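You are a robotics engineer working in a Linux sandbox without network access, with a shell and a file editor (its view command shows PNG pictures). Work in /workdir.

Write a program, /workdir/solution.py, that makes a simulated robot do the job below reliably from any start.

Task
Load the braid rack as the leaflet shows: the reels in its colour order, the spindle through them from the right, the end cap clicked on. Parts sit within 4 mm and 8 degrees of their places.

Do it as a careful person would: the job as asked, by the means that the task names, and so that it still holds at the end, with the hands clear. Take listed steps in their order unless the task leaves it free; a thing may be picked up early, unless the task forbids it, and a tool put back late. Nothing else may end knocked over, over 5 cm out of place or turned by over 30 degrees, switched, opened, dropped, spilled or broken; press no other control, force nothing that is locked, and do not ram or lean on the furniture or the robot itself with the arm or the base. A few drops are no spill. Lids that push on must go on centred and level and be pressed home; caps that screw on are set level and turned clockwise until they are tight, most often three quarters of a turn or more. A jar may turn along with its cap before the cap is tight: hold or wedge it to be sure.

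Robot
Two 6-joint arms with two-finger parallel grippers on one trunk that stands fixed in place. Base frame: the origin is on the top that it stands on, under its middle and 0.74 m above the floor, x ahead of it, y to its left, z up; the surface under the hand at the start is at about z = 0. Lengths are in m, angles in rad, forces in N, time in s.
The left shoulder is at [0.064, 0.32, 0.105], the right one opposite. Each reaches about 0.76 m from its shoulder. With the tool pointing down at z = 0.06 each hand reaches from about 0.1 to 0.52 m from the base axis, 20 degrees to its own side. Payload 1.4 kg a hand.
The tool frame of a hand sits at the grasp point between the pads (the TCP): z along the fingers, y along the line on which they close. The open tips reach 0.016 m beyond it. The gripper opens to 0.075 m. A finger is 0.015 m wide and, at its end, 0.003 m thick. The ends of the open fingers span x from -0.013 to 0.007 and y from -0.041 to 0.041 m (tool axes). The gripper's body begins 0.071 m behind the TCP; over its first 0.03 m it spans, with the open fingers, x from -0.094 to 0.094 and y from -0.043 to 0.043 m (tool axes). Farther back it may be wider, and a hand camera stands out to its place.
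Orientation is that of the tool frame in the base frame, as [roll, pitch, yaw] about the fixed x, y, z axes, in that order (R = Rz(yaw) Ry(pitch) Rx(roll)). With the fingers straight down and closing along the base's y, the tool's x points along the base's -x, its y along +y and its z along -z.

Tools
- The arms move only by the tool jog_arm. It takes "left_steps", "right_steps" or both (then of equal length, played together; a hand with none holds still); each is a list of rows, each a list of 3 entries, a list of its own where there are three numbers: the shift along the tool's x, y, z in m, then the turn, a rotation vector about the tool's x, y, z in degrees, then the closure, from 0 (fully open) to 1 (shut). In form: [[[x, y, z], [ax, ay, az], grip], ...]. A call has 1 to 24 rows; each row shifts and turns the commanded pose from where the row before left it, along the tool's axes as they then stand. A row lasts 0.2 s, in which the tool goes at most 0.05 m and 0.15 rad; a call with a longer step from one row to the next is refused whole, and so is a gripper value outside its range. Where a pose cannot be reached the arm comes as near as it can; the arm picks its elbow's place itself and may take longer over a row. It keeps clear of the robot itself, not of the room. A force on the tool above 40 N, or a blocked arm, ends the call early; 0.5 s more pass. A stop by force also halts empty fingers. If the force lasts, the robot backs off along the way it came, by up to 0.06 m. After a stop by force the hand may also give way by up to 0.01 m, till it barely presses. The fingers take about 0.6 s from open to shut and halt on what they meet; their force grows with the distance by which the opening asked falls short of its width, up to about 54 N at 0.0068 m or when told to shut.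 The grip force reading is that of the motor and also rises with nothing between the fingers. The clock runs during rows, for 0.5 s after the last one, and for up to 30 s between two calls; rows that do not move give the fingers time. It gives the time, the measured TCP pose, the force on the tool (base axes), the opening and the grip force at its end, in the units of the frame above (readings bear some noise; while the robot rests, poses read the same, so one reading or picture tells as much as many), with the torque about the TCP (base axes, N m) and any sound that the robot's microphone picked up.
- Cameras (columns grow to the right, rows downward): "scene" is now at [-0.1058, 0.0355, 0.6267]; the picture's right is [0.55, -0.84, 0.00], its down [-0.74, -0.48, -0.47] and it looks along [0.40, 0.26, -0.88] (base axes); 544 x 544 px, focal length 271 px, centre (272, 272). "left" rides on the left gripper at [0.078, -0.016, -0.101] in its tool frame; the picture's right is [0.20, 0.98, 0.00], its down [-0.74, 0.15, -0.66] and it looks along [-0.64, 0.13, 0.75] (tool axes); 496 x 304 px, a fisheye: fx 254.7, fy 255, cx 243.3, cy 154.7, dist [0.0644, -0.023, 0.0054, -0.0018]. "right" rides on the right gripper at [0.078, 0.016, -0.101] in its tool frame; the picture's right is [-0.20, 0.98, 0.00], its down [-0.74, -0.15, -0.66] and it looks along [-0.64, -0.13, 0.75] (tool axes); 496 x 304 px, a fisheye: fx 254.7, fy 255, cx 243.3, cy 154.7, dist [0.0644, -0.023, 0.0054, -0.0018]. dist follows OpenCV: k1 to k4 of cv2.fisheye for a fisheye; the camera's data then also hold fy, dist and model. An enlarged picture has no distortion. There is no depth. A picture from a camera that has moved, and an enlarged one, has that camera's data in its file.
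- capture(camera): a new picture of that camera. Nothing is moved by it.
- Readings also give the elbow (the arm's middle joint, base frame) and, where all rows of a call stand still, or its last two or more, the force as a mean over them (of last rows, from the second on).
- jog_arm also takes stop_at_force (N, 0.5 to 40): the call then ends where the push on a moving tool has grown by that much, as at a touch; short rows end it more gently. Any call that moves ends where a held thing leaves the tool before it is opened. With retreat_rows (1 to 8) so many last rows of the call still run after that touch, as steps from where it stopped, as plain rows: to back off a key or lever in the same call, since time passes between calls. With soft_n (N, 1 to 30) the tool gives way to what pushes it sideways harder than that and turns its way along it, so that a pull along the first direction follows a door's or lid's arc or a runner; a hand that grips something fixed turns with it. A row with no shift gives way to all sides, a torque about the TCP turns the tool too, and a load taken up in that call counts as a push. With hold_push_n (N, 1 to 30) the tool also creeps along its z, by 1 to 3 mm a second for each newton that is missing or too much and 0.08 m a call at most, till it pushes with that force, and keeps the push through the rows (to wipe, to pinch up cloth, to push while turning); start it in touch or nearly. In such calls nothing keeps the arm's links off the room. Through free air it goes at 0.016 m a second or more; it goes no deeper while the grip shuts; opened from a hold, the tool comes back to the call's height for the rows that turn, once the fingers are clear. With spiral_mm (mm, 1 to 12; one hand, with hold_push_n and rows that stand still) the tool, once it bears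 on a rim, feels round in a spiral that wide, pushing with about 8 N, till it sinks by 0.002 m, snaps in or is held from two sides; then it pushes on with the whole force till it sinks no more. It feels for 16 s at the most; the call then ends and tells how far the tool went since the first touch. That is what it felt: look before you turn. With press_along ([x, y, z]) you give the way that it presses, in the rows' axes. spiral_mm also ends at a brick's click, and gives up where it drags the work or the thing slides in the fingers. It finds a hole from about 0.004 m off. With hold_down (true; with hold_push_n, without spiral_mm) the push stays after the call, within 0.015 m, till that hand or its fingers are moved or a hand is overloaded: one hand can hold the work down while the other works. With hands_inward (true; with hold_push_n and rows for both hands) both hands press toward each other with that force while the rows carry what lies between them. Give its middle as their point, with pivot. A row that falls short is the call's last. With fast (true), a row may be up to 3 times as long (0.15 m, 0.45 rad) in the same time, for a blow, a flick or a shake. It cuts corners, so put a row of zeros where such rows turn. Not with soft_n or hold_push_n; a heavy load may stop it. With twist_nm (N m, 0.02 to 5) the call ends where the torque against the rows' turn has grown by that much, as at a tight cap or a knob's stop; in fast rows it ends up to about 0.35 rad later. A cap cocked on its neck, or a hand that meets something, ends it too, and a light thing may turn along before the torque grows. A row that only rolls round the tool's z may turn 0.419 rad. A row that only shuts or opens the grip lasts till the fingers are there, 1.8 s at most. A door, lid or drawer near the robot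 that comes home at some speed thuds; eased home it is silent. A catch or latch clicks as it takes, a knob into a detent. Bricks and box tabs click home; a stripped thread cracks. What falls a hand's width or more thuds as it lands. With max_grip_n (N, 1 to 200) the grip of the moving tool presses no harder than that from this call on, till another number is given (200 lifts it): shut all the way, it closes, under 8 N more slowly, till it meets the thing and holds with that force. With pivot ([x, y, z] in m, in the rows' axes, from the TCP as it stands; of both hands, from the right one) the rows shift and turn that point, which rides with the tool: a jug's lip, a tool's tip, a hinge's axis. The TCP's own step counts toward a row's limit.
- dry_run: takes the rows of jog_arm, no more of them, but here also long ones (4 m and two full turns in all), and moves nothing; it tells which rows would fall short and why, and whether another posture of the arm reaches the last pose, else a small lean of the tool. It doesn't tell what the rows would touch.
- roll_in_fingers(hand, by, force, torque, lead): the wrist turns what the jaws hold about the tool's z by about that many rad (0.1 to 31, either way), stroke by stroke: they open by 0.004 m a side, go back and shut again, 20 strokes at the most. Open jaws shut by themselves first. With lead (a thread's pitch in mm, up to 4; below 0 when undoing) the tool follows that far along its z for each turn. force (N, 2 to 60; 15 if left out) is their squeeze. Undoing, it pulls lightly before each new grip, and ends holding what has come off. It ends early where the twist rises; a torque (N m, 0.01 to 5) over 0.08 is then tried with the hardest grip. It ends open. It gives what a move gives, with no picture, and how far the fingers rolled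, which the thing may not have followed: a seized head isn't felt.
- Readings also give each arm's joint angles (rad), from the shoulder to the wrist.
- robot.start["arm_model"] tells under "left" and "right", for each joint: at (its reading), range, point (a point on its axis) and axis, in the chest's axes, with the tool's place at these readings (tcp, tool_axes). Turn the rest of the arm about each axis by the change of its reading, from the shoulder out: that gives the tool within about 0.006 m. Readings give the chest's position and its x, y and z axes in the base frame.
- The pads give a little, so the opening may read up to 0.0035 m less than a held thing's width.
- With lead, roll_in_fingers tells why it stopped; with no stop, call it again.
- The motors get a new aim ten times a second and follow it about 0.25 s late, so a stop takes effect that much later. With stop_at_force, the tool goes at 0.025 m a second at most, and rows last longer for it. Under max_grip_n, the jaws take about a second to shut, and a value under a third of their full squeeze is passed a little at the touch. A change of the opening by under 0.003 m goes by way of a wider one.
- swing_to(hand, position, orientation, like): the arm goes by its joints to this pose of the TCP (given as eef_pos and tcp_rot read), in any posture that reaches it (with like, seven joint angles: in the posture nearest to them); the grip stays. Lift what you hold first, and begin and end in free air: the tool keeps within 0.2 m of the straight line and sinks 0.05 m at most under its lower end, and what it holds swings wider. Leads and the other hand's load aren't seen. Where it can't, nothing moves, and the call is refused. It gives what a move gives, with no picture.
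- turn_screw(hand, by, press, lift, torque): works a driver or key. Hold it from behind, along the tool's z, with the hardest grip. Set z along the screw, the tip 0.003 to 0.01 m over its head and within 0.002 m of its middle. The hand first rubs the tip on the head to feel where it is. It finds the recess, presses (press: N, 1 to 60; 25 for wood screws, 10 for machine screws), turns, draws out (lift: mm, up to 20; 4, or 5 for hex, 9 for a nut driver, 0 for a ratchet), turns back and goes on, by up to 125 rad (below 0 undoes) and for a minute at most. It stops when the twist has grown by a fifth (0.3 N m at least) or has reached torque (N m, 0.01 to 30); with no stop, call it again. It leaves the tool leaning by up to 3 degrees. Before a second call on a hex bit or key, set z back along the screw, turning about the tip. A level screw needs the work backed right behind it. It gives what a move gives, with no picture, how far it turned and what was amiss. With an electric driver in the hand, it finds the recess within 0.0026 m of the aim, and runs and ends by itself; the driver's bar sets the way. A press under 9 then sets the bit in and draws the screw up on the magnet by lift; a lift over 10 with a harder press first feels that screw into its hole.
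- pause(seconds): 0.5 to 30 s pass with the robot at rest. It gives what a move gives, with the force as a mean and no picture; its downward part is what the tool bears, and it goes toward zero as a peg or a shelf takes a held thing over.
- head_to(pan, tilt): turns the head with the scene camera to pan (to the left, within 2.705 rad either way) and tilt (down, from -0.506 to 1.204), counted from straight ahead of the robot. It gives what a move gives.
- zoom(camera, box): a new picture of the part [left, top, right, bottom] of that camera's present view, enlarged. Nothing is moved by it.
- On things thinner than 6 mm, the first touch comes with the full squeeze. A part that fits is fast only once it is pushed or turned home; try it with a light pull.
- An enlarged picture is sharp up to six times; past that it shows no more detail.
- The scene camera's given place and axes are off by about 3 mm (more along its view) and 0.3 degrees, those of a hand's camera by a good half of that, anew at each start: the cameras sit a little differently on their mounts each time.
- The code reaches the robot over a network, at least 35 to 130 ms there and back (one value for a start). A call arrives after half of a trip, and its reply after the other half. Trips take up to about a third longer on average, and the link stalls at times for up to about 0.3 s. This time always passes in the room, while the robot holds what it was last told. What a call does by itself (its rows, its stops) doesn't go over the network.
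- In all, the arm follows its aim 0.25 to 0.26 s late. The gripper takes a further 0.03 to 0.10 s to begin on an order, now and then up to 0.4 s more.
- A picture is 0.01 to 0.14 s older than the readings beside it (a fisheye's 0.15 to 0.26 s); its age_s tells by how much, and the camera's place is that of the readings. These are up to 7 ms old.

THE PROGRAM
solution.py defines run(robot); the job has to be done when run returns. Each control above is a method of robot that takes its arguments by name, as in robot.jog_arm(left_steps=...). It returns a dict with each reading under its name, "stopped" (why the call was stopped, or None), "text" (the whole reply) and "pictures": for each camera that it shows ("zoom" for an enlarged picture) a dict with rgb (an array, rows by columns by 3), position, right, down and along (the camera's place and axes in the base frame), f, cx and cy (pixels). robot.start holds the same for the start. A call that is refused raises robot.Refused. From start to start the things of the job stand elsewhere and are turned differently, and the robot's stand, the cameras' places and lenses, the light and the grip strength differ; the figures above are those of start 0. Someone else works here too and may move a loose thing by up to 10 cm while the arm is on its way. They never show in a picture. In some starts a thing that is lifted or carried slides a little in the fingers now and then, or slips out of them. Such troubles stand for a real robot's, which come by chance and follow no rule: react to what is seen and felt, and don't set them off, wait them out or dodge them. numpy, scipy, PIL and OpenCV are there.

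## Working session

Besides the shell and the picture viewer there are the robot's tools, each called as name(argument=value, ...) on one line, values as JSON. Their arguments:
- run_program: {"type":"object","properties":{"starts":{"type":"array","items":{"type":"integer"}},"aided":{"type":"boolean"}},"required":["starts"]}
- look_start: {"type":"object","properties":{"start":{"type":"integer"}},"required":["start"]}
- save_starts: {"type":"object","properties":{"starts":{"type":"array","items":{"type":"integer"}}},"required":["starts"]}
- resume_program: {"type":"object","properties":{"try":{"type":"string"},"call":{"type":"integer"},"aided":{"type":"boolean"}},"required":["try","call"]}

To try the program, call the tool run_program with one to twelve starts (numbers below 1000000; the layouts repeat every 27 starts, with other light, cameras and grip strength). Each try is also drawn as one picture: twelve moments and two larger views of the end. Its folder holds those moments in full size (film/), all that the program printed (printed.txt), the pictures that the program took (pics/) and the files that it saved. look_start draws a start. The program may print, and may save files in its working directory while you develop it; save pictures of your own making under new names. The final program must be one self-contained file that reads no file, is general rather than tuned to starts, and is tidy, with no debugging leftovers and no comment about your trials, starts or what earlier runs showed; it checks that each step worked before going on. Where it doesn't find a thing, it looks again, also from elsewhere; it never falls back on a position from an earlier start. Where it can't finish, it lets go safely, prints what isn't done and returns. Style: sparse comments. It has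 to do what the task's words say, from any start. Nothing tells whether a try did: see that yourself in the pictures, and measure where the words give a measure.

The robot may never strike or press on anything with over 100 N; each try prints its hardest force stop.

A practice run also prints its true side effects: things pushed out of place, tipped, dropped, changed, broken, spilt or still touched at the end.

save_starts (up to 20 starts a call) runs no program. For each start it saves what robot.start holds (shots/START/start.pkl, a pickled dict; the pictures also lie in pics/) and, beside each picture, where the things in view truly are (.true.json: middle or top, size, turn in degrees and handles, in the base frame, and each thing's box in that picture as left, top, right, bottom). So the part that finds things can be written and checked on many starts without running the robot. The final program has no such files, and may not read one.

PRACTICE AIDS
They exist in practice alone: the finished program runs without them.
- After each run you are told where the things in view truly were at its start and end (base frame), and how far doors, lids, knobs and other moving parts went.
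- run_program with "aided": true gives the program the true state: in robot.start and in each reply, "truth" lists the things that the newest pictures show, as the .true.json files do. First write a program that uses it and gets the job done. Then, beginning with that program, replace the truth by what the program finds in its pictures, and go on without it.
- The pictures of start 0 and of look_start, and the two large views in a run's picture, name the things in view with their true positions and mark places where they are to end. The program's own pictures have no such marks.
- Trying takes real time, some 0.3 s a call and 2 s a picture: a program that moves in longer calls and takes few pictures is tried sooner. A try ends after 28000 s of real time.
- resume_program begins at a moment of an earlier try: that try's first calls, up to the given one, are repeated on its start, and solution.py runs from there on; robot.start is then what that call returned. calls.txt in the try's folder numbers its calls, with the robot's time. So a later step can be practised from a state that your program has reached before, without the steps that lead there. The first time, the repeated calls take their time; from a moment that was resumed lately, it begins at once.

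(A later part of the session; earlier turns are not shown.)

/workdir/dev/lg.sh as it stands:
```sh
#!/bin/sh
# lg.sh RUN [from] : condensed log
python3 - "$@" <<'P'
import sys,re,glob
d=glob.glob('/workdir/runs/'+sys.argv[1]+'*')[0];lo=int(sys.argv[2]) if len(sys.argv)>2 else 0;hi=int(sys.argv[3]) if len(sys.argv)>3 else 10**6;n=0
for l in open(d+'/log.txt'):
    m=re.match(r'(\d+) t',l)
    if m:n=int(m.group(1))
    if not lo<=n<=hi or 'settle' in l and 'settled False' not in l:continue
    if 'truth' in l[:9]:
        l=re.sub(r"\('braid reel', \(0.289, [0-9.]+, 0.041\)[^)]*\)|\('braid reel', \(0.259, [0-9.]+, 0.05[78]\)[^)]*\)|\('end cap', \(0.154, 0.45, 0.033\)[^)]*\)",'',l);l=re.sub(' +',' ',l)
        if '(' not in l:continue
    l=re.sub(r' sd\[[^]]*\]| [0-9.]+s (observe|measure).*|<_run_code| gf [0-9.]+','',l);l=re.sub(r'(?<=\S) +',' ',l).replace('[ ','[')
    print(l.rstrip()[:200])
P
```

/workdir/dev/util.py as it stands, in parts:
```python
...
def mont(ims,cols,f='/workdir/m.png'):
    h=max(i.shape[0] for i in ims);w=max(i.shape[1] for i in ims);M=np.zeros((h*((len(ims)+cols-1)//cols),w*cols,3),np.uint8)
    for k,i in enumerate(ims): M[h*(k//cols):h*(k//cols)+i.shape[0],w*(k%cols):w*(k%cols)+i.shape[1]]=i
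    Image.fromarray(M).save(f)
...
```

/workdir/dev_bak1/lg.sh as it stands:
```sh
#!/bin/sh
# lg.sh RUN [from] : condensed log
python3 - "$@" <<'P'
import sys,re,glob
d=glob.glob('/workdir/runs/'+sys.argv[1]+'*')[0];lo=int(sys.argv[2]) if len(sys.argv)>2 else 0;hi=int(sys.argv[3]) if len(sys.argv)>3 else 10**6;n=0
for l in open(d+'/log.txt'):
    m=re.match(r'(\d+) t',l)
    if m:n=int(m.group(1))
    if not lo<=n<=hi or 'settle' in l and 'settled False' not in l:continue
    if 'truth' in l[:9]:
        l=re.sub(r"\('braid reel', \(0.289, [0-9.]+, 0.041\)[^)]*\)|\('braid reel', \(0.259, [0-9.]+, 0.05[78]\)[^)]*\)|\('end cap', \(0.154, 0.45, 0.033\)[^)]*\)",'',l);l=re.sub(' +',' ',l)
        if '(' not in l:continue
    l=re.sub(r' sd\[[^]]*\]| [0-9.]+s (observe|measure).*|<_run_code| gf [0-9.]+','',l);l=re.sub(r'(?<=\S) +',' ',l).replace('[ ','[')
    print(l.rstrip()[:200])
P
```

run_program(starts=[4,15,21])

```text
start 4: the program ran to its end; ended at 307 s after 180 calls; force stops 0; side effects: none; picture: runs/021_start4/film.png
truly, at the start (base frame, m): braid reel middle [0.289, 0.475, 0.041], turned 145.0 degrees; braid reel middle [0.289, 0.64, 0.041], turned 145.0 degrees; braid reel middle [0.289, 0.42, 0.041], turned 145.0 degrees; braid reel middle [0.289, 0.585, 0.041], turned 145.0 degrees; braid reel middle [0.289, 0.53, 0.041], turned 145.0 degrees; steel spindle middle [0.154, 0.025, 0.037], turned -83.0 degrees; end cap middle [0.154, 0.45, 0.033], turned 90.0 degrees; fabric bolt middle [0.414, -0.31, 0.02], turned -89.0 degrees; braid board middle [0.239, 0.25, 0.02], turned -90.0 degrees; braid rack middle [0.259, 0.25, 0.046], turned -90.0 degrees; braid leaflet middle [0.529, 0.125, 0.133], turned -85.0 degrees;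 fabric bolt middle [0.414, 0.81, 0.02], turned -91.0 degrees
truly, at the end (base frame, m): braid reel middle [0.259, 0.312, 0.057], turned 0.0 degrees; braid reel middle [0.259, 0.28, 0.057], turned -80.0 degrees; braid reel middle [0.259, 0.25, 0.057], turned 117.0 degrees; braid reel middle [0.259, 0.219, 0.057], turned 1.0 degrees; braid reel middle [0.259, 0.188, 0.057], turned -180.0 degrees; steel spindle middle [0.154, 0.025, 0.037], turned -90.0 degrees; end cap middle [0.154, 0.45, 0.033], turned 90.0 degrees; braid rack middle [0.259, 0.25, 0.046], turned -90.0 degrees; braid board middle [0.239, 0.25, 0.02], turned -90.0 degrees; braid leaflet middle [0.529, 0.125, 0.133], turned -85.0 degrees; fabric bolt middle [0.414, 0.81, 0.02], turned -91.0 degrees; fabric bolt middle [0.414, -0.31, 0.02], turned -89.0 degrees
    self.calibrate(self.right, (-0.1, 0.1, 25), (-0.2, 0.09, 25))
    ~~~~~~~~~~~~~~^^^^^^^^^^^^^^^^^^^^^^^^^^^^^^^^^^^^^^^^^^^^^^^
  File "solution.py", line 896, in calibrate
    raise Trouble('the %s hand does not see the rack' % arm.side)
<run_path>.Trouble: the right hand does not see the rack

start 15: the program ran to its end; ended at 462 s after 287 calls; force stops 0; side effects: none; picture: runs/021_start15/film.png
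truly, at the start (base frame, m): braid reel middle [0.289, 0.475, 0.041], turned 145.0 degrees; braid reel middle [0.289, 0.64, 0.041], turned 145.0 degrees; braid reel middle [0.289, 0.42, 0.041], turned 145.0 degrees; braid reel middle [0.289, 0.585, 0.041], turned 145.0 degrees; braid reel middle [0.289, 0.53, 0.041], turned 145.0 degrees; steel spindle middle [0.154, 0.025, 0.037], turned -83.0 degrees; end cap middle [0.154, 0.45, 0.033], turned 90.0 degrees; fabric bolt middle [0.414, -0.31, 0.02], turned -89.0 degrees; fabric bolt middle [0.414, 0.81, 0.02], turned -91.0 degrees; braid leaflet middle [0.523, 0.119, 0.133], turned -92.0 degrees
truly, at the end (base frame, m): braid reel middle [0.26, 0.313, 0.057], turned 0.0 degrees; braid reel middle [0.26, 0.283, 0.057], turned -1.0 degrees; braid reel middle [0.26, 0.251, 0.057], turned 0.0 degrees; braid reel middle [0.26, 0.221, 0.057], turned 175.0 degrees; braid reel middle [0.26, 0.19, 0.057], turned 0.0 degrees; steel spindle middle [0.26, 0.245, 0.057], turned 180.0 degrees; end cap middle [0.26, 0.354, 0.057], turned 180.0 degrees; braid rack middle [0.26, 0.251, 0.046], turned -90.0 degrees; braid board middle [0.239, 0.25, 0.02], turned -90.0 degrees; braid leaflet middle [0.523, 0.119, 0.133], turned -92.0 degrees; fabric bolt middle [0.414, -0.31, 0.02], turned -89.0 degrees; fabric bolt middle [0.414, 0.81, 0.02], turned -91.0 degrees
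done

start 21: the program ran to its end; ended at 472 s after 301 calls; force stops 0; side effects: none; picture: runs/021_start21/film.png
truly, at the start (base frame, m): braid reel middle [0.289, 0.475, 0.041], turned 145.0 degrees; braid reel middle [0.289, 0.64, 0.041], turned 145.0 degrees; braid reel middle [0.289, 0.42, 0.041], turned 145.0 degrees; braid reel middle [0.289, 0.585, 0.041], turned 145.0 degrees; braid reel middle [0.289, 0.53, 0.041], turned 145.0 degrees; steel spindle middle [0.154, 0.025, 0.037], turned -83.0 degrees; end cap middle [0.154, 0.45, 0.033], turned 90.0 degrees; fabric bolt middle [0.414, -0.31, 0.02], turned -89.0 degrees; fabric bolt middle [0.414, 0.81, 0.02], turned -91.0 degrees; braid board middle [0.239, 0.25, 0.02], turned -90.0 degrees; braid rack middle [0.259, 0.25, 0.046], turned -90.0 degrees
truly, at the end (base frame, m): braid reel middle [0.26, 0.312, 0.057], turned -180.0 degrees; braid reel middle [0.26, 0.282, 0.057], turned -180.0 degrees; braid reel middle [0.26, 0.251, 0.057], turned 177.0 degrees; braid reel middle [0.26, 0.22, 0.057], turned 0.0 degrees; braid reel middle [0.26, 0.189, 0.057], turned 1.0 degrees; steel spindle middle [0.26, 0.246, 0.057], turned -180.0 degrees; end cap middle [0.259, 0.355, 0.057], turned -180.0 degrees; braid rack middle [0.26, 0.251, 0.046], turned -90.0 degrees; braid board middle [0.239, 0.25, 0.02], turned -90.0 degrees; fabric bolt middle [0.414, -0.31, 0.02], turned -89.0 degrees; fabric bolt middle [0.414, 0.81, 0.02], turned -91.0 degrees; braid leaflet middle [0.554, 0.244, 0.133], turned -87.0 degrees
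done
```

```bash
cd /workdir; cp solution.py sol_full_debug1.py; dev/lg.sh 021_start4 0 45 | cut -c1-150; echo ...; dev/lg.sh 021_start4 172 | grep -v "^ *File\|~~"| cut -c1-150; python3 - <<'E'
exec(open('/workdir/dev/util.py').read())
R=lambda f:np.array(Image.open(f).convert('RGB').resize((600,600)))
mont([R(f) for f in sorted(glob.glob('runs/021_start4/fit*.jpg'))[-2:]],2)
E
```

```text
  fit001 rack call2 share 0.82 sup 508 chi 2 d[5.5 -1.6 1.5 -0. -0.2 -2. ] at [255.6 250.6 11.5] ax[0. -0.]
  fit002 rack call2 share 0.82 sup 509 chi 0 d[0. -0. 0. -0. -0. -0.] at [255.6 250.6 11.5] ax[0. -0.]
5 t12.1 l travel<calibrate<work tcp[258.1 217.2 134.4] lag[-2.5 1.5 1. ][0.1 0.1 1. ] F[1.1 0.3 1. ] gap 74.9
  fit003 rack call6 share 0.76 sup 437 chi 10 d[-9.5 11.1 -3.2 2. 6.2 -1.3] at [246.1 261.6 8.3] ax[-1.4 1.9]
7 t16.6 l travel<calibrate<work tcp[262.6 268.8 132.6] lag[-0.8 3.7 1.4][0.7 0.2 0.1] F[-1.8 1.1 -0.5] gap 74.9
  fit004 rack call8 share 0.82 sup 280 chi 4 d[-0.9 0.8 2. 0.3 0.3 -0.5] at [254.7 251.4 13.5] ax[-0.4 0.3]
  fit005 other call9 share 0.91 sup 74 chi 1 d[0.6 0.9 -1.6 -0. -0.1 -0.1] at [262.2 268.3 131.9] ax[90.3 -2.1]
  fit006 reel call11 share 0.78 sup 117 chi 2 d[14.9 -1.2 1.6 0.1 0.1 90.4] at [284.8 475.1 42.1] ax[0.4 0.1]
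  fit007 reel call11 share 0.78 sup 117 chi 0 d[-0.2 -0.2 0.3 0. -0. 0. ] at [284.7 474.9 42.3] ax[0.4 0.2]
  fit008 reel call12 share 0.48 sup 71 chi 3 d[8.4 -7.6 -5.8 -0.3 -0.3 78. ] at [498.4 171.6 34.7] ax[-12. -0.4]
  fit009 reel call12 share 0.48 sup 72 chi 0 d[0. -0. -0. -0.1 0. -0.1] at [498.4 171.6 34.7] ax[-12.1 -0.5]
  fit010 reel call13 share 0.79 sup 95 chi 1 d[6.2 2.5 2.1 0.1 0.1 90. ] at [284.5 419.8 42.6] ax[0. 0.1]
  fit011 reel call13 share 0.79 sup 95 chi 0 d[-0.1 -0.1 0.1 0. 0. 0. ] at [284.4 419.7 42.7] ax[0. 0.2]
  fit012 reel call14 share 0.47 sup 71 chi 4 d[18.2 8. -3.5 0.6 0.6 90.3] at [288. 559.8 37. ] ax[0.3 0.8]
  fit013 reel call14 share 0.47 sup 71 chi 0 d[-0.1 -0.1 0.1 0.1 -0. -0. ] at [288. 559.7 37.2] ax[0.3 0.9]
  fit014 reel call15 share 0.48 sup 73 chi 2 d[2.9 -7.2 -6.3 -0.4 -0.4 81.7] at [488.8 133.1 34.2] ax[-8.3 -0.5]
  fit015 reel call15 share 0.48 sup 73 chi 0 d[0. -0.2 -0.1 0.1 0. 0.1] at [488.8 132.9 34.1] ax[-8.2 -0.4]
  fit016 reel call16 share 0.49 sup 74 chi 2 d[4.3 -6.4 -7.3 -0. -0. 79.7] at [489.6 133.7 33.2] ax[-10.3 -0.1]
  fit017 reel call16 share 0.49 sup 74 chi 0 d[0.1 0. -0.1 0. 0. -0.1] at [489.7 133.7 33. ] ax[-10.4 -0. ]
  fit018 reel call17 share 0.77 sup 108 chi 1 d[11.8 0.9 1.6 0.3 0.3 89.9] at [284.9 530.2 42.1] ax[-0.1 0.4]
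  fit019 reel call17 share 0.78 sup 109 chi 0 d[-0.1 -0.2 0.2 0. -0. 0. ] at [284.7 530. 42.3] ax[-0.1 0.4]
  fit020 cap call18 share 0.44 sup 48 chi 4 d[9.1 -0.7 -3.2 0.1 0.2 106.8] at [425.3 194.9 27.3] ax[16.8 0.1]
  fit021 cap call18 share 0.28 sup 23 chi 0 d[-0.1 0. -0.1 -0. -0. 0.3] at [425.2 194.9 27.2] ax[17.1 0.1]
  fit022 cap call19 share 0.29 sup 11 chi 3 d[-3.1 -9.8 -3.6 0.2 0. 19.7] at [250.2 319.1 26.9] ax[-70.3 0.2]
  fit023 cap call19 share 0.29 sup 11 chi 0 d[-0.1 -0. 0. 0. -0. -0.2] at [250.1 319.2 26.9] ax[-70.5 0.2]
  fit024 cap call20 share 0.33 sup 33 chi 0 d[0.3 3. 3.1 0. 0.1 175.3] at [113. 299.7 33.6] ax[85.3 0.1]
  fit025 cap call20 share 0.33 sup 34 chi 0 d[-0. 0. 0.1 0. -0. -0.1] at [113. 299.7 33.6] ax[85.2 0.1]
  fit026 cap call22 share 0.20 sup 22 chi 0 d[1.5 -2.3 1. 0.1 0.1 89.8] at [121.7 258.5 31.5] ax[-0.2 0.2]
  fit027 cap call22 share 0.17 sup 20 chi 0 d[-0. 0.1 -0.1 -0.1 0. -0. ] at [121.6 258.6 31.4] ax[-0.2 0.1]
  fit028 cap call23 share 0.40 sup 15 chi 0 d[2.8 -0.5 -2.2 0.1 0.1 89.8] at [259.5 323.2 28.3] ax[-0.2 0.1]
  fit029 cap call23 share 0.23 sup 8 chi 0 d[0.1 -0. 0. 0. 0. 0.2] at [259.6 323.2 28.3] ax[0. 0.1]
  fit030 cap call24 share 0.38 sup 21 chi 4 d[-0.1 16.8 0.7 0. 0.6 -179.2] at [268.8 256.1 31.2] ax[90.8 -0.4]
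  fit031 cap call24 share 0.27 sup 15 chi 0 d[-0.1 -0. 0.1 -0.1 0. 0.2] at [268.8 256. 31.3] ax[91. -0.5]
25 t63.8 l travel<survey<work tcp[283.2 449. 135.6] lag[0.8 -0.1 0.3][-0.5 -0.5 -0.7] F[-1.9 -0.8 -0.5] gap 74.9
  fit032 reel call26 share 0.87 sup 115 chi 11 d[11.2 -17.1 5.7 -1.1 -0.3 -0.2] at [296. 457.9 47.9] ax[0.2 -1. ]
  fit033 reel call28 share 0.87 sup 103 chi 2 d[15.2 1.8 2.9 -0.1 -0.1 91.6] at [281.8 582.8 43.4] ax[1.6 -0.1]
  fit034 reel call28 share 0.83 sup 99 chi 0 d[-0. -0.2 0.1 -0.1 0. 0. ] at [281.8 582.7 43.5] ax[1.6 -0.2]
  fit035 cap call29 share 0.74 sup 83 chi 0 d[-0.6 -5. 1.3 0.1 0.1 91.6] at [149. 446.6 31.8] ax[1.6 0.1]
  fit036 cap call29 share 0.70 sup 78 chi 0 d[0.2 -0.1 0.3 -0.1 -0. 0. ] at [149.2 446.5 32.1] ax[1.6 -0. ]
30 t74.9 l travel<survey<work tcp[298.4 584. 135.8] lag[0.1 -0.3 -1.9][-0.6 -0.3 -0.5] F[-1. -2.1 -0.6] gap 74.9
  fit037 reel call31 share 0.90 sup 131 chi 1 d[4.6 -0.2 2.1 0.3 -0.3 -0.7] at [286.4 582.6 45.6] ax[0.8 0.2]
  fit038 reel call33 share 0.84 sup 115 chi 2 d[12.5 2.9 2.9 -0.1 -0.1 91.5] at [280.9 637.5 43.4] ax[1.5 -0.2]
  fit039 reel call33 share 0.80 sup 111 chi 0 d[0. -0.2 0.3 0.1 0. -0. ] at [280.9 637.3 43.6] ax[1.5 -0.1]
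##### checkpoint red call 33
34 t84.7 l travel<pick<load_reel<<lambda> tcp[283.3 461.2 118.2] lag[1.2 2.4 1.1][0.9 -0.4 0.7] F[1.2 1.3 0.4] gap 74.9
  fit040 reel call35 share 0.84 sup 107 chi 0 d[-1.6 0.3 -1.6 -0.4 0. 0.6] at [283.1 475.2 40.7] ax[1. -0.2]
  fit041 reel call35 share 0.81 sup 102 chi 0 d[-0. -0.1 0.1 -0. -0. 0. ] at [283.1 475.1 40.8] ax[1. -0.3]
36 t88.3 l move<pick<load_reel<<lambda> tcp[281.9 462. 72.9] lag[1.6 2.8 -0.1][0.6 -0.2 0.6] F[-0.4 -0.9 0.8] gap 74.9
  fit042 reel call38 share 0.82 sup 81 chi 1 d[1.3 0.3 -0.5 -0.3 -0. -0. ] at [284.3 475.4 40.3] ax[1. -0.6]
39 t91.4 l move<pick<load_reel<<lambda> tcp[283.9 465. 47.8] lag[0.7 0.2 -0.3][0.2 -0.2 0.1] F[0.2 -0.4 0.9] gap 74.9
40 t93.4 l set_grip<pick<load_reel<<lambda> tcp[284.8 465.6 46.3] lag[-0.7 0.6 1.5][0.1 0.2 0.3] F[2. 1.3 2. ] gap 52.6 {'max_grip_n': 30}
41 t95.1 l move<pick<load_reel<<lambda> tcp[286.8 466.2 119.6] lag[-1.4 -0.3 3.1][-0. 0.1 0.4] F[-0.4 -1. -1.6] gap 52.6
42 t97.2 l travel<load_reel<<lambda><attempt tcp[257. 295.3 120.8] lag[-1.3 2.8 1.7][0.8 -0.1 0.7] F[0.9 -0.5 0.7] gap 52.6
  fit043 reel call43 share 0.91 sup 101 chi 0 d[0.3 1.6 -0.3 -0.1 -0. -0.3] at [257.2 306.6 114.4] ax[-1. -1.1]
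  fit044 rack call43 share 0.77 sup 194 chi 2 d[-0.9 4.6 -0.8 0.6 0.4 1. ] at [254.7 255.2 10.7] ax[1. 0.6]
44 t101.3 l move<bring<load_reel<<lambda> tcp[256. 294.5 117.3] lag[-0.5 2.6 0.6][0.8 -0.1 0.4] F[-0.4 -0.8 0.6] gap 52.6
  fit045 reel call46 share 0.91 sup 101 chi 0 d[0. -0. 0. 0.1 -0. 0. ] at [255.9 307.8 111. ] ax[-0.3 -0.1]
  fit046 rack call46 share 0.76 sup 187 chi 1 d[0.2 -0.2 -0.1 -0. 0.1 -0.2] at [255.8 250.3 11.4] ax[-0.1 -0. ]
...
173 t288.7 l set_grip<load_reel<<lambda><attempt tcp[254.5 184.2 66.1] lag[1.3 1. -0.5][0. -0.2 0.4] F[1.3 -0.8 -0.1] gap 67.8
174 t290.3 l move<load_reel<<lambda><attempt tcp[256.2 183.7 129.3] lag[-0.9 -0.2 2. ][0.2 0.2 -0. ] F[0.4 0.6 -0.4] gap 67.8
  fit113 rack call175 share 0.78 sup 272 chi 0 d[-0.8 -0.2 0.1 -0.1 0.1 -0.1] at [254.8 250.4 11.6] ax[-0.1 -0.1]
  fit114 reel call175 share 0.87 sup 68 chi 0 d[0.3 0.2 1.1 0.6 0. -0.4] at [255.8 188.8 57.8] ax[-0.4 0.6]
176 t295.1 l travel<park<work tcp[253.3 500.2 133.7] lag[1.2 -1.5 1.8][-1. -0.1 -0.4] F[-0.6 -1.3 -1.5] gap 74.9
177 t299.9 r travel<calibrate<work tcp[254. 141.2 120.2] lag[1.9 2.3 -1.7][0.6 -0.1 0.7] F[-1.7 -2.5 -0.8] gap 75.0
  fit115 rack call178 share 0.52 sup 159 chi 3 d[-0.4 22.3 14.2 1.9 -1.6 1.9] at [255.1 272.8 25.7] ax[2. 1.9]
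179 t306.7 r travel<calibrate<work tcp[254.2 43.1 106.3] lag[0.6 1.9 2.6][1. -0.2 0.6] F[0.9 2.5 0.3] gap 75.0
  fit116 rack call180 share 0.44 sup 150 chi 1 d[-0.1 0.2 1.2 0.1 -0.4 0.1] at [255.5 250.8 12.7] ax[0.2 0. ]
TROUBLE the right hand does not see the rack
Traceback (most recent call last):
<run_path>.Trouble: the right hand does not see the rack
```

View /workdir/m.png

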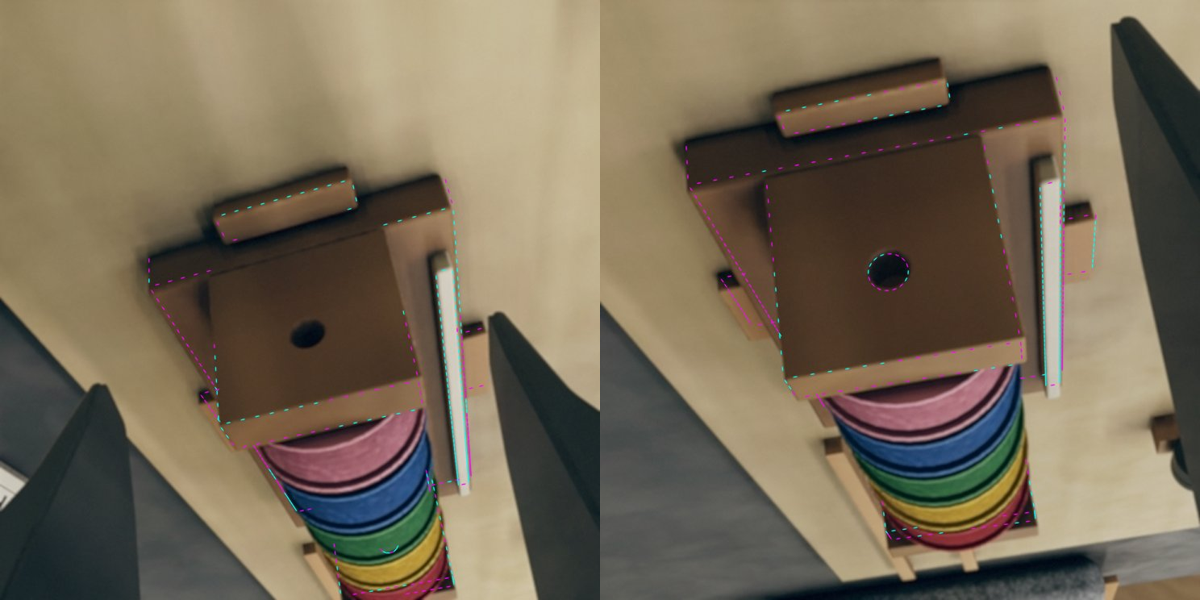

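```bash
cd /workdir; grep -n checkpoint runs/021_start15/log.txt runs/021_start21/log.txt | grep "spindle\|cap"; sed -i 's/l=re.sub(r.(?<=\\S) +/l=re.sub(r"<(<lambda>|attempt|work)| at .*?(?= [0-9.]+s|$)","",l) if "fit" not in l[:6] else re.sub(r" [0-9.]+s .*","",l);&/' dev/lg.sh; dev/lg.sh 021_start21 176 | cut -c1-140 | grep -v "rack call"
```

```text
runs/021_start15/log.txt:296:##### checkpoint spindle call 188
runs/021_start15/log.txt:378:##### checkpoint cap call 246
runs/021_start21/log.txt:296:##### checkpoint spindle call 187
runs/021_start21/log.txt:399:##### checkpoint cap call 261
176 t288.2 l move<bring<load_reel tcp[253.8 184.4 72.3] lag[2.3 0.4 -1.6][-0.1 -0.4 0.2] F[-0.7 0.2 -0.7] gap 52.6
  fit107 reel call178 share 0.78 sup 52 chi 0 d[0. -0.1 0. 0.1 0. 0.1] at [255.7 185.5 62.7] ax[0.1 -0.1]
179 t292.2 l set_grip<load_reel tcp[256.2 183.5 70. ] lag[1.5 0.6 -0.2][-0. -0.5 0.1] F[-1.1 -0.3 0. ] gap 67.9
180 t293.8 l move<load_reel tcp[257.6 182.6 134.4] lag[-0.4 1. 0.5][0.1 0.4 0.3] F[-1. 0.3 -1.6] gap 67.9
  fit110 reel call181 share 0.87 sup 70 chi 0 d[0.4 0.3 0.8 0.8 -0. -0.4] at [256.2 186.2 61.9] ax[-0.4 0.7]
182 t298.7 l travel<park tcp[253.5 494.9 138.4] lag[2.2 -0.4 0.9][-0.5 -0.1 -0.8] F[-1.4 -2.2 -0.7] gap 74.8
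183 t303.6 r travel<calibrate tcp[257.1 137.7 123.8] lag[-0.4 3.4 -0.8][0.6 -0.1 0.5] F[-1.2 -3. -0.6] gap 74.9
185 t310.6 r travel<calibrate tcp[255.4 40.1 112.3] lag[-0.3 2.3 1.2][0.8 -0.2 0.6] F[1.2 1.5 1.1] gap 74.9
  fit113 other call187 share 0.41 sup 33 chi 0 d[0.7 -0.4 -0.2 -0. 0. 0. ] at [256. 38.2 112.4] ax[89.5 0.2]
##### checkpoint spindle call 187
  fit114 spindle call189 share 0.69 sup 112 chi 1 d[0.2 0.3 0.6 0.6 0. -1.6] at [152.7 22.3 38.3] ax[0.4 0.6]
  fit115 spindle call189 share 0.69 sup 113 chi 0 d[0. 0. -0. -0. 0. -0.] at [152.7 22.3 38.3] ax[0.4 0.6]
190 t319.5 r travel<pick<thread_spindle tcp[159. -81.8 116.8] lag[-5.2 -1. -1.7][-0.3 1. 0.1] F[0.4 0.3 0.6] gap 74.9
  fit116 spindle call191 share 0.71 sup 121 chi 1 d[-4.3 0.2 2.8 -1.1 0. 0.2] at [148.3 22.5 41.2] ax[0.5 -0.5]
  fit117 spindle call191 share 0.71 sup 121 chi 0 d[-0. -0.1 0. -0. 0. -0. ] at [148.3 22.4 41.2] ax[0.5 -0.5]
192 t323.7 r move<pick<thread_spindle tcp[148.8 -85. 73.2] lag[0. 2.3 0. ][0.3 0.1 -0.1] F[0.7 -0.7 0. ] gap 74.9
  fit118 spindle call194 share 0.77 sup 126 chi 1 d[-1.3 -0. 1. 0.1 -0. -0. ] at [147.1 22.4 42.2] ax[0.5 -0.4]
195 t327.1 r move<pick<thread_spindle tcp[148.2 -84.6 49.4] lag[-0.3 1.6 -0.3][0.4 -0.1 -0.2] F[0.5 0.3 0.2] gap 74.9
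197 t329.4 r set_grip<pick<thread_spindle tcp[147.6 -81.7 48.3] lag[-0. 0. 0.5][0.2 -0.1 -0.2] F[-0.6 -3.9 3.2] gap 22.7 {'max_grip_n': 200}
198 t331.0 r move<pick<thread_spindle tcp[147.5 -81.6 122.8] lag[0.9 -0.7 1.4][-0.2 -0.1 -0.2] F[-0.8 0. -1.6] gap 22.7
199 t332.7 r travel<thread_spindle tcp[253.6 -78.8 107.2] lag[1.2 2.4 0.9][1. -0.1 0.7] F[-2.2 -1.2 -2.1] gap 22.7
  fit119 spindle call200 share 0.75 sup 81 chi 0 d[0.3 0. -0.1 0.1 -0. -0.1] at [256.4 25.2 99. ] ax[-1.3 -1.5]
201 t338.3 r move<bring<approach<thread_spindle tcp[253.5 -75.3 67.6] lag[2.1 3.6 0.8][1. -0.5 0.6] F[0.6 0. -0.8] gap 22.7
  fit121 spindle call204 share 0.64 sup 69 chi 0 d[-0. 0.2 -0.3 -0.1 0. 0. ] at [255.7 33.2 62.6] ax[0.3 -0.1]
205 t343.3 r slide<approach<thread_spindle tcp[255.9 -60.2 67. ] lag[1.5 2.9 2. ][0.7 -0.3 -0.6] F[-1.7 -1.5 -1.1] gap 22.7
  fit123 spindle call206 share 0.67 sup 73 chi 0 d[-0.1 0.1 0.1 0.1 -0. 0.1] at [253.2 44.1 61.9] ax[1.8 0.2]
  fit126 spindle call207 share 0.76 sup 78 chi 0 d[0.3 -0.6 0.9 0.2 -0. -0.1] at [255.4 42.6 63.2] ax[1.3 0.5]
208 t348.2 r nudge<line_up<approach<thread_spindle tcp[258.3 -61.3 67.3] lag[1.6 3. 1.1][0.6 -0.4 -0.4] F[-0.9 0.3 -0.5] gap 22.7
209 t349.2 r nudge<line_up<approach<thread_spindle tcp[258.4 -60.8 67.2] lag[1.9 2.5 0.3][0.3 -0.2 -0.4] F[-0.7 0. -0.2] gap 22.7
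  fit127 spindle call210 share 0.66 sup 69 chi 0 d[-0.4 0.1 -0.8 -0.3 0. 0.2] at [256.8 43.5 62.5] ax[1.1 0.4]
  fit130 spindle call211 share 0.75 sup 78 chi 0 d[0. -0.5 -0.4 -0. -0. -0. ] at [256.2 43.2 62.4] ax[1.2 0.4]
212 t353.8 r nudge<line_up<approach<thread_spindle tcp[258.7 -61. 66.2] lag[2.2 2.5 1.1][0.3 -0.2 -0.4] F[-0.5 -1.3 0.5] gap 22.7
213 t354.8 r nudge<line_up<approach<thread_spindle tcp[259.4 -61.5 66.1] lag[1.8 3.1 1.5][0.4 -0.2 -0.3] F[-0.7 -0.2 -1.3] gap 22.7
  fit131 spindle call214 share 0.66 sup 69 chi 0 d[-0. 0.3 -0. -0.2 -0. -0. ] at [258.2 43. 60.9] ax[0.9 0.1]
  fit134 spindle call215 share 0.77 sup 82 chi 0 d[0.1 -0.1 0.3 0.1 0. -0. ] at [257.9 42.8 61. ] ax[0.9 0.1]
216 t359.3 r nudge<line_up<approach<thread_spindle tcp[259.6 -61.4 66.5] lag[1.5 2.7 1.8][0.4 -0.3 -0.3] F[-1.2 -0.5 -0.9] gap 22.7
217 t360.3 r nudge<line_up<approach<thread_spindle tcp[259.1 -61.3 66.5] lag[1.4 2.6 2. ][0.5 -0.4 -0.2] F[0.3 0.2 -0.5] gap 22.7
218 t361.3 r slide<thread_spindle tcp[257.4 -56.3 66.5] lag[3.2 3.6 1.8][0.5 -0.6 -0.4] F[-1. -1.8 -2.4] gap 22.7
219 t362.2 r slide<thread_spindle tcp[257.1 -49.5 66.1] lag[2.9 3.3 2.2][0.3 -0.7 -0.5] F[-0.5 -0.7 -1.2] gap 22.7
220 t363.2 r slide<thread_spindle tcp[256.9 -44.2 66.4] lag[3.1 3.1 1.8][0.5 -0.7 -0.4] F[-0.5 -2. -2.5] gap 22.7
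221 t364.4 r slide<thread_spindle tcp[256.4 -34.6 67.3] lag[3.4 3.3 1.2][0.5 -0.8 -0.7] F[-0.5 -1.9 -1.6] gap 22.7
222 t365.6 r slide<thread_spindle tcp[256.6 -24.2 67.2] lag[3.2 2.7 1.2][0.3 -0.8 -1. ] F[-0.5 -2.3 -0.4] gap 22.9
  fit135 spindle call223 share 0.69 sup 63 chi 0 d[-0.8 -0.1 0.8 0.5 0. 0.4] at [254.8 80. 62.8] ax[1.2 0.6]
224 t368.2 r slide<thread_spindle tcp[257.7 -12.8 68.6] lag[3. 0.9 -0.1][0.3 -0.5 -1. ] F[-1.1 -2. -2.9] gap 22.9
225 t369.4 r slide<thread_spindle tcp[256.8 -3.8 67.9] lag[3. 1.4 -0. ][0.1 -0.5 -1.2] F[-2. -2. -1.7] gap 22.9
226 t370.6 r slide<thread_spindle tcp[256.1 6.9 67.4] lag[3.6 0.8 0.3][-0.2 -0.7 -1.1] F[-2.6 -2. -0.8] gap 22.9
  fit137 spindle call227 share 0.70 sup 58 chi 0 d[-0.2 -0.1 0.5 0.3 -0. 0.1] at [256. 111. 63.] ax[0.3 0.5]
228 t373.0 r slide<thread_spindle tcp[256.3 18.8 67.2] lag[3.4 -1.1 0.2][-0.5 -0.5 -1.3] F[-1.7 -3. 0.6] gap 22.9
229 t374.2 r slide<thread_spindle tcp[256.4 28.6 67.2] lag[3.7 -0.6 0.3][-0.7 -0.5 -1.4] F[-1.5 -3.9 0.4] gap 22.9
230 t375.4 r slide<thread_spindle tcp[256.9 39.9 68.1] lag[3.3 -1.6 -0.5][-0.7 -0.5 -1.3] F[-1.8 -2.2 -0.2] gap 22.9
  fit139 spindle call231 share 0.67 sup 53 chi 0 d[0.2 0. -0.2 -0.1 0. -0.1] at [257.4 144. 62.9] ax[-0. 0.1]
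232 t378.3 r slide<thread_spindle tcp[255.8 50.2 67.4] lag[3.7 -1.9 -0.2][-0.9 -0.7 -1.5] F[-1.9 -2. 0.8] gap 22.9
233 t379.5 r slide<thread_spindle tcp[255.9 59.5 67.7] lag[3.9 -1.2 -0.6][-1. -0.8 -1.4] F[-2.2 -3.2 0.9] gap 22.9
234 t380.7 r slide<thread_spindle tcp[256.4 70.1 67.2] lag[3.7 -1.9 -0.4][-0.9 -0.8 -1.4] F[-2.5 -3.5 0.8] gap 22.9
  fit141 spindle call235 share 0.64 sup 41 chi 0 d[0.1 -0. -0.1 -0. 0. -0. ] at [256.9 174.2 61.7] ax[-0. -0.1]
236 t383.4 r slide<thread_spindle tcp[256.3 80.2 67.1] lag[3.6 -1.8 -0.3][-1. -0.8 -1.3] F[-2.7 -2.9 1.1] gap 22.9
237 t384.6 r slide<thread_spindle tcp[256.1 89.4 67.4] lag[3.9 -1.1 -0.6][-0.8 -0.9 -1. ] F[-2. -2.1 -0.3] gap 22.9
238 t385.8 r slide<thread_spindle tcp[256. 100.2 67.4] lag[4.1 -2. -0.7][-0.9 -0.7 -1. ] F[-1.6 -3.3 1.3] gap 22.9
  fit143 spindle call239 share 0.59 sup 30 chi 0 d[-0.1 -0.5 0.2 -0. 0. 0. ] at [256.7 203.8 61.8] ax[-0.2 -0.2]
  fit144 spindle call239 share 0.60 sup 31 chi 0 d[0. -0.9 -0.1 -0.3 0. -0.1] at [256.9 203.4 61.5] ax[-0.3 -0.5]
240 t390.5 r slide<thread_spindle tcp[256.3 110.4 66.8] lag[3.8 -2.1 -0.7][-0.6 -0.5 -0.9] F[-2. -3.8 1. ] gap 22.9
241 t391.7 r slide<thread_spindle tcp[255.3 112.8 66.8] lag[4.8 5.5 -0.4][1. -0.8 -0.9] F[-2.6 -6.6 3.9] gap 22.9
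242 t392.9 r slide<thread_spindle tcp[254.7 113.7 66.3] lag[5.5 14.5 0.4][3.2 -1.4 -0.7] F[-1. -8.5 10.2] gap 22.9
  fit146 spindle call243 share 0.41 sup 19 chi 1 d[0.3 -0.4 1.2 0.4 0. -0.2] at [255.4 216.2 56.6] ax[-0.3 -2.9]
  fit147 spindle call243 share 0.57 sup 27 chi 0 d[0.1 0.2 4.7 2.7 -0. -0. ] at [255.2 217. 60. ] ax[-0.1 -0.6]
244 t397.8 r slide<thread_spindle tcp[258.3 113.4 65.6] lag[2.8 4.2 0.6][1.2 -0.5 -0.6] F[0. 0.1 7.2] gap 22.9
245 t398.8 r slide<thread_spindle tcp[258.7 112.6 65.6] lag[2.5 -1.1 0.2][0.2 -0.3 -0.6] F[0.5 1.6 4.4] gap 22.9
246 t399.8 r slide<thread_spindle tcp[258.8 110.2 65.3] lag[2.3 -4.6 0.3][-0.5 -0.4 -0.6] F[0.2 3.7 3.1] gap 22.9
247 t400.8 r slide<thread_spindle tcp[258.8 104.8 64.9] lag[1.8 -5.2 0.7][-0.8 -0.4 -0.5] F[-0.1 4.4 2.9] gap 22.9
248 t401.8 r slide<thread_spindle tcp[258.3 98.3 65.3] lag[2.1 -4.7 0.4][-0.8 -0.3 -0.3] F[1.1 3.2 1.2] gap 22.9
249 t402.8 r slide<thread_spindle tcp[258.3 92.4 64.6] lag[1.8 -4.8 1.1][-0.6 -0.4 -0.4] F[-0.2 3.4 1.9] gap 22.9
250 t403.7 r slide<thread_spindle tcp[258.3 92.5 64.7] lag[1.8 -3.1 1. ][-0.6 -0.4 -0.3] F[-0.8 1. 0. ] gap 22.9
251 t404.9 r slide<thread_spindle tcp[256.8 100.8 66.3] lag[2.7 -0.8 0.6][-0.4 -0.4 -0.2] F[-1.4 -0.9 -0.7] gap 22.9
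252 t406.1 r slide<thread_spindle tcp[257.1 110.1 67.1] lag[2. 0.1 0. ][-0.3 -0.2 -0.2] F[-2.1 -3. -2.4] gap 22.9
  fit149 spindle call253 share 0.54 sup 27 chi 0 d[-0.3 0.2 -1.1 -0.6 -0. 0.2] at [257.5 213.8 63.2] ax[-0. 0.8]
  fit150 spindle call253 share 0.58 sup 28 chi 0 d[0.3 -0.1 -2.7 -1.6 0. -0.2] at [258.2 213.6 61.6] ax[-0.5 -0.3]
254 t410.5 r slide<thread_spindle tcp[256.1 118.4 66.5] lag[2.4 2.5 -0.1][0.5 -0.3 -0.4] F[-1.1 -2.5 -0.8] gap 22.9
255 t411.5 r slide<thread_spindle tcp[256.1 119.1 65.6] lag[2.6 5. 0.6][0.9 -0.3 -0.3] F[-0.5 -1.2 -0.1] gap 22.9
256 t412.5 r slide<thread_spindle tcp[256.1 122.5 65.6] lag[2.7 5.1 0.7][1.2 -0.3 -0.3] F[-0.2 -1.3 -0.5] gap 22.9
  fit152 spindle call257 share 0.62 sup 30 chi 0 d[0.1 -0.5 0.4 0.2 0. -0.1] at [256. 225.5 60.8] ax[0.1 0.1]
258 t414.7 r slide<thread_spindle tcp[256.5 123.2 65.4] lag[2.6 3.1 0.8][1. -0.2 -0.2] F[0.4 1.5 4.8] gap 22.9
259 t415.9 r slide<thread_spindle tcp[256.2 133.1 65.7] lag[2.7 3.8 1.3][0.7 -0.2 -0.2] F[-2.4 -3.4 -0.3] gap 22.9
260 t417.2 r slide<thread_spindle tcp[255.8 141.3 66.3] lag[3. 3.1 1.1][0.6 -0.2 -0.4] F[-1.5 -4. -1.1] gap 22.9
  fit154 spindle call261 share 0.55 sup 20 chi 0 d[-0.1 0.1 0.1 0.1 -0. 0.1] at [255.6 244.5 62.1] ax[0.3 0.4]
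  fit155 spindle call261 share 0.55 sup 20 chi 0 d[-0.3 0.3 -0.3 -0.1 -0. 0.3] at [255.3 244.7 61.7] ax[0.5 0.3]
##### checkpoint cap call 261
262 t421.3 l travel<pick<fit_cap tcp[145.8 450.2 117.9] lag[0.6 0.2 0.4][-0.3 -0.5 -0.7] F[-0.3 0.8 1. ] gap 74.8
  fit157 cap call263 share 0.75 sup 83 chi 0 d[1.7 -0.4 -2.4 0. 0. -0.4] at [147.9 448.2 33.4] ax[0.2 0.6]
  fit158 cap call263 share 0.72 sup 80 chi 1 d[0.2 -0.4 1.4 -0.3 0. -0. ] at [148.1 447.8 34.8] ax[0.1 0.3]
264 t424.3 l move<pick<fit_cap tcp[145.3 447.3 75.3] lag[2.3 0.9 -2.5][-0.1 -0.5 -0.4] F[-0.3 -0.4 1. ] gap 74.8
  fit159 cap call266 share 0.72 sup 79 chi 0 d[-0. -0.8 0.5 -0.2 0. 0. ] at [148. 447. 35.3] ax[0.2 0.1]
267 t427.4 l move<pick<fit_cap tcp[146.1 446.7 51.4] lag[2.2 1.3 -3.3][-0.1 -0.3 -0.3] F[0. 0.1 1.2] gap 74.8
269 t429.8 l set_grip<pick<fit_cap tcp[148. 447.4 47.9] lag[1.6 1.7 -2.2][0.1 -0.3 -0.2] F[-1.4 -0.9 -0.3] gap 22.7 {'max_grip_n': 200}
270 t431.4 l move<pick<fit_cap tcp[149. 450.5 123. ] lag[-0.9 -1.7 -0.3][-0.4 0.2 -0.1] F[0.4 -1.3 -0.8] gap 22.7
271 t433.2 l travel<fit_cap tcp[251.3 380.1 114.6] lag[3.4 -0.3 -0.2][-0.6 -0.6 0.6] F[-0.2 0.3 1. ] gap 22.7
  fit160 cap call272 share 0.69 sup 59 chi 0 d[-0.4 0.3 -0.3 0.3 0. -0. ] at [250.9 380. 101.7] ax[-1.1 0.6]
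273 t436.7 l move<bring<approach<fit_cap tcp[253.5 379.9 75.5] lag[2.8 -0.2 -1. ][-0.5 -0.4 0.7] F[-0.3 -0.3 -0.9] gap 22.7
  fit162 cap call275 share 0.67 sup 57 chi 0 d[-0.1 0. -0.2 -0. -0. -0.1] at [254.4 379.5 61.3] ax[-0.6 -0.1]
276 t440.0 l slide<approach<fit_cap tcp[255.3 372.3 74.6] lag[3.3 -0.6 -0.5][-0.3 -0.6 0.7] F[0.3 1.3 -1. ] gap 22.7
277 t441.0 l slide<approach<fit_cap tcp[255.4 367.7 74.2] lag[3.2 -0.2 -0.1][-0.4 -0.7 0.6] F[0.6 0.6 0.5] gap 22.7
  fit164 cap call278 share 0.63 sup 50 chi 0 d[-0. 0.1 -0.1 0. -0. -0. ] at [254.9 367.6 61. ] ax[0.2 -0.1]
  fit166 cap call279 share 0.63 sup 50 chi 0 d[-0. 0. -0.1 0. -0. -0. ] at [254.5 367.9 60.5] ax[0.3 -0.1]
  fit169 cap call280 share 0.46 sup 23 chi 1 d[0.3 -0.4 1. -0. -0. -0. ] at [254.9 367.4 61.4] ax[0.3 -0.2]
281 t445.9 l nudge<line_up<approach<fit_cap tcp[255.6 367.9 73.7] lag[3.6 -0.2 0.2][-0.3 -0.8 0.4] F[-1.3 -0.5 -1.6] gap 22.7
  fit170 cap call282 share 0.63 sup 51 chi 0 d[-0.1 0.1 -0.5 0. -0. -0. ] at [255.1 367.6 60.9] ax[0.3 -0.2]
  fit173 cap call283 share 0.51 sup 26 chi 1 d[0.2 -0.3 0.9 0. -0. -0. ] at [255.3 367.3 61.8] ax[0.3 -0.2]
284 t449.1 l slide<fit_cap tcp[256.7 363.2 74. ] lag[2.4 -1.5 -0.2][-0.5 -0.4 0.5] F[0.5 1.8 1.1] gap 22.7
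285 t450.1 l slide<fit_cap tcp[257.3 357.8 73.1] lag[2.2 -3. 1. ][-1.2 -0.5 0.6] F[0. 2.7 0. ] gap 22.7
286 t451.1 l slide<fit_cap tcp[257.2 353.9 73.3] lag[2.2 -4.6 0.8][-1.2 -0.5 0.6] F[0.4 1.7 0.2] gap 22.7
287 t452.1 l slide<fit_cap tcp[257.3 353.9 72.9] lag[2.1 -2.9 1.1][-1.1 -0.5 0.5] F[-0.2 0.6 -0.5] gap 22.7
288 both l [252.9 357.9 69.3] [-179.8 -8.2 -93.7] F[-1. 2.1 -0.9] r [252.1 153.7 75.5] [-177.7 30.5 -89.3] F[0.7 -3.4 1.3]
289 both l [252.9 356.4 69.1] [-179.8 -8.3 -94.1] F[-1.9 7.9 -1.8] r [251.8 153.7 76.3] [-177.8 30.5 -89.4] F[-1.1 -10.4 -0.6]
290 both l [252.5 356.1 68.8] [-179.9 -8.4 -94. ] F[-0.2 9.8 -0.1] r [252.2 154.1 76.3] [-177.7 30.6 -89.3] F[-2.5 -11.1 -1. ]
  !! 291 None ['heard: snap']
291 both l [252.6 354.8 68.8] [-179.8 -8.6 -93.9] F[-0.1 12.3 0.8] r [251.9 155.4 77. ] [-177.6 30.6 -89.1] F[-1.3 -15.5 -3. ]
292 both l [253.2 358.7 68.7] [-179.9 -8.3 -93.8] F[-0.7 -1.5 -3.1] r [253. 152.7 74.8] [-177.9 30.3 -89.5] F[-1.3 -3.5 -0.6]
293 both l [253.7 359.9 68.9] [-179.5 -7.9 -93.7] F[0.8 -0.9 0.5] r [253.4 151.5 74.7] [-177.7 30.4 -89.5] F[-1.7 -0.1 -2.4]
294 both l [253.8 360.9 68.9] [-179.5 -7.7 -93.7] F[0.4 -4.3 -1.1] r [254.1 151. 74.2] [-177.7 30.1 -89.6] F[-0.9 0.3 0.2]
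295 both l [253.1 358.3 69.2] [-179.6 -8.1 -93.9] F[0.5 0.7 -0.1] r [253. 152.7 74.8] [-177.9 30.1 -89.5] F[-2.4 -4.2 0. ]
296 t464.5 l set_grip<release tcp[257.7 352.8 73. ] lag[2.2 -0.9 0.7][-0.4 -0.4 0.7] F[-0.6 0.2 -0.4] gap 48.9
297 t466.1 l move<release tcp[258.2 353. 135.4] lag[-0.3 -0.8 0.5][-0.2 0.1 -0. ] F[0.1 0. 0.2] gap 48.9
298 t468.1 l travel<park tcp[254.6 492.7 141.8] lag[1.2 1.9 -2.2][0.3 0.2 -0.6] F[-1.2 -1.3 -0.6] gap 74.3
299 t469.2 r set_grip<release tcp[257.6 140.7 66.5] lag[1.7 2.2 0.1][0.6 -0.3 -0.1] F[-1.4 -2.6 -0.3] gap 48.7
300 t470.8 r move<release tcp[259.4 144.4 137.7] lag[-1.3 -2.9 -1.9][-0.9 0.4 -0.1] F[-0.7 -2.5 -0.7] gap 48.7
301 t472.4 r travel<park tcp[254.4 -20.6 139.7] lag[-0.2 -3.1 0.5][-0.4 -0.5 0.4] F[0.8 1.7 0.6] gap 74.8
```

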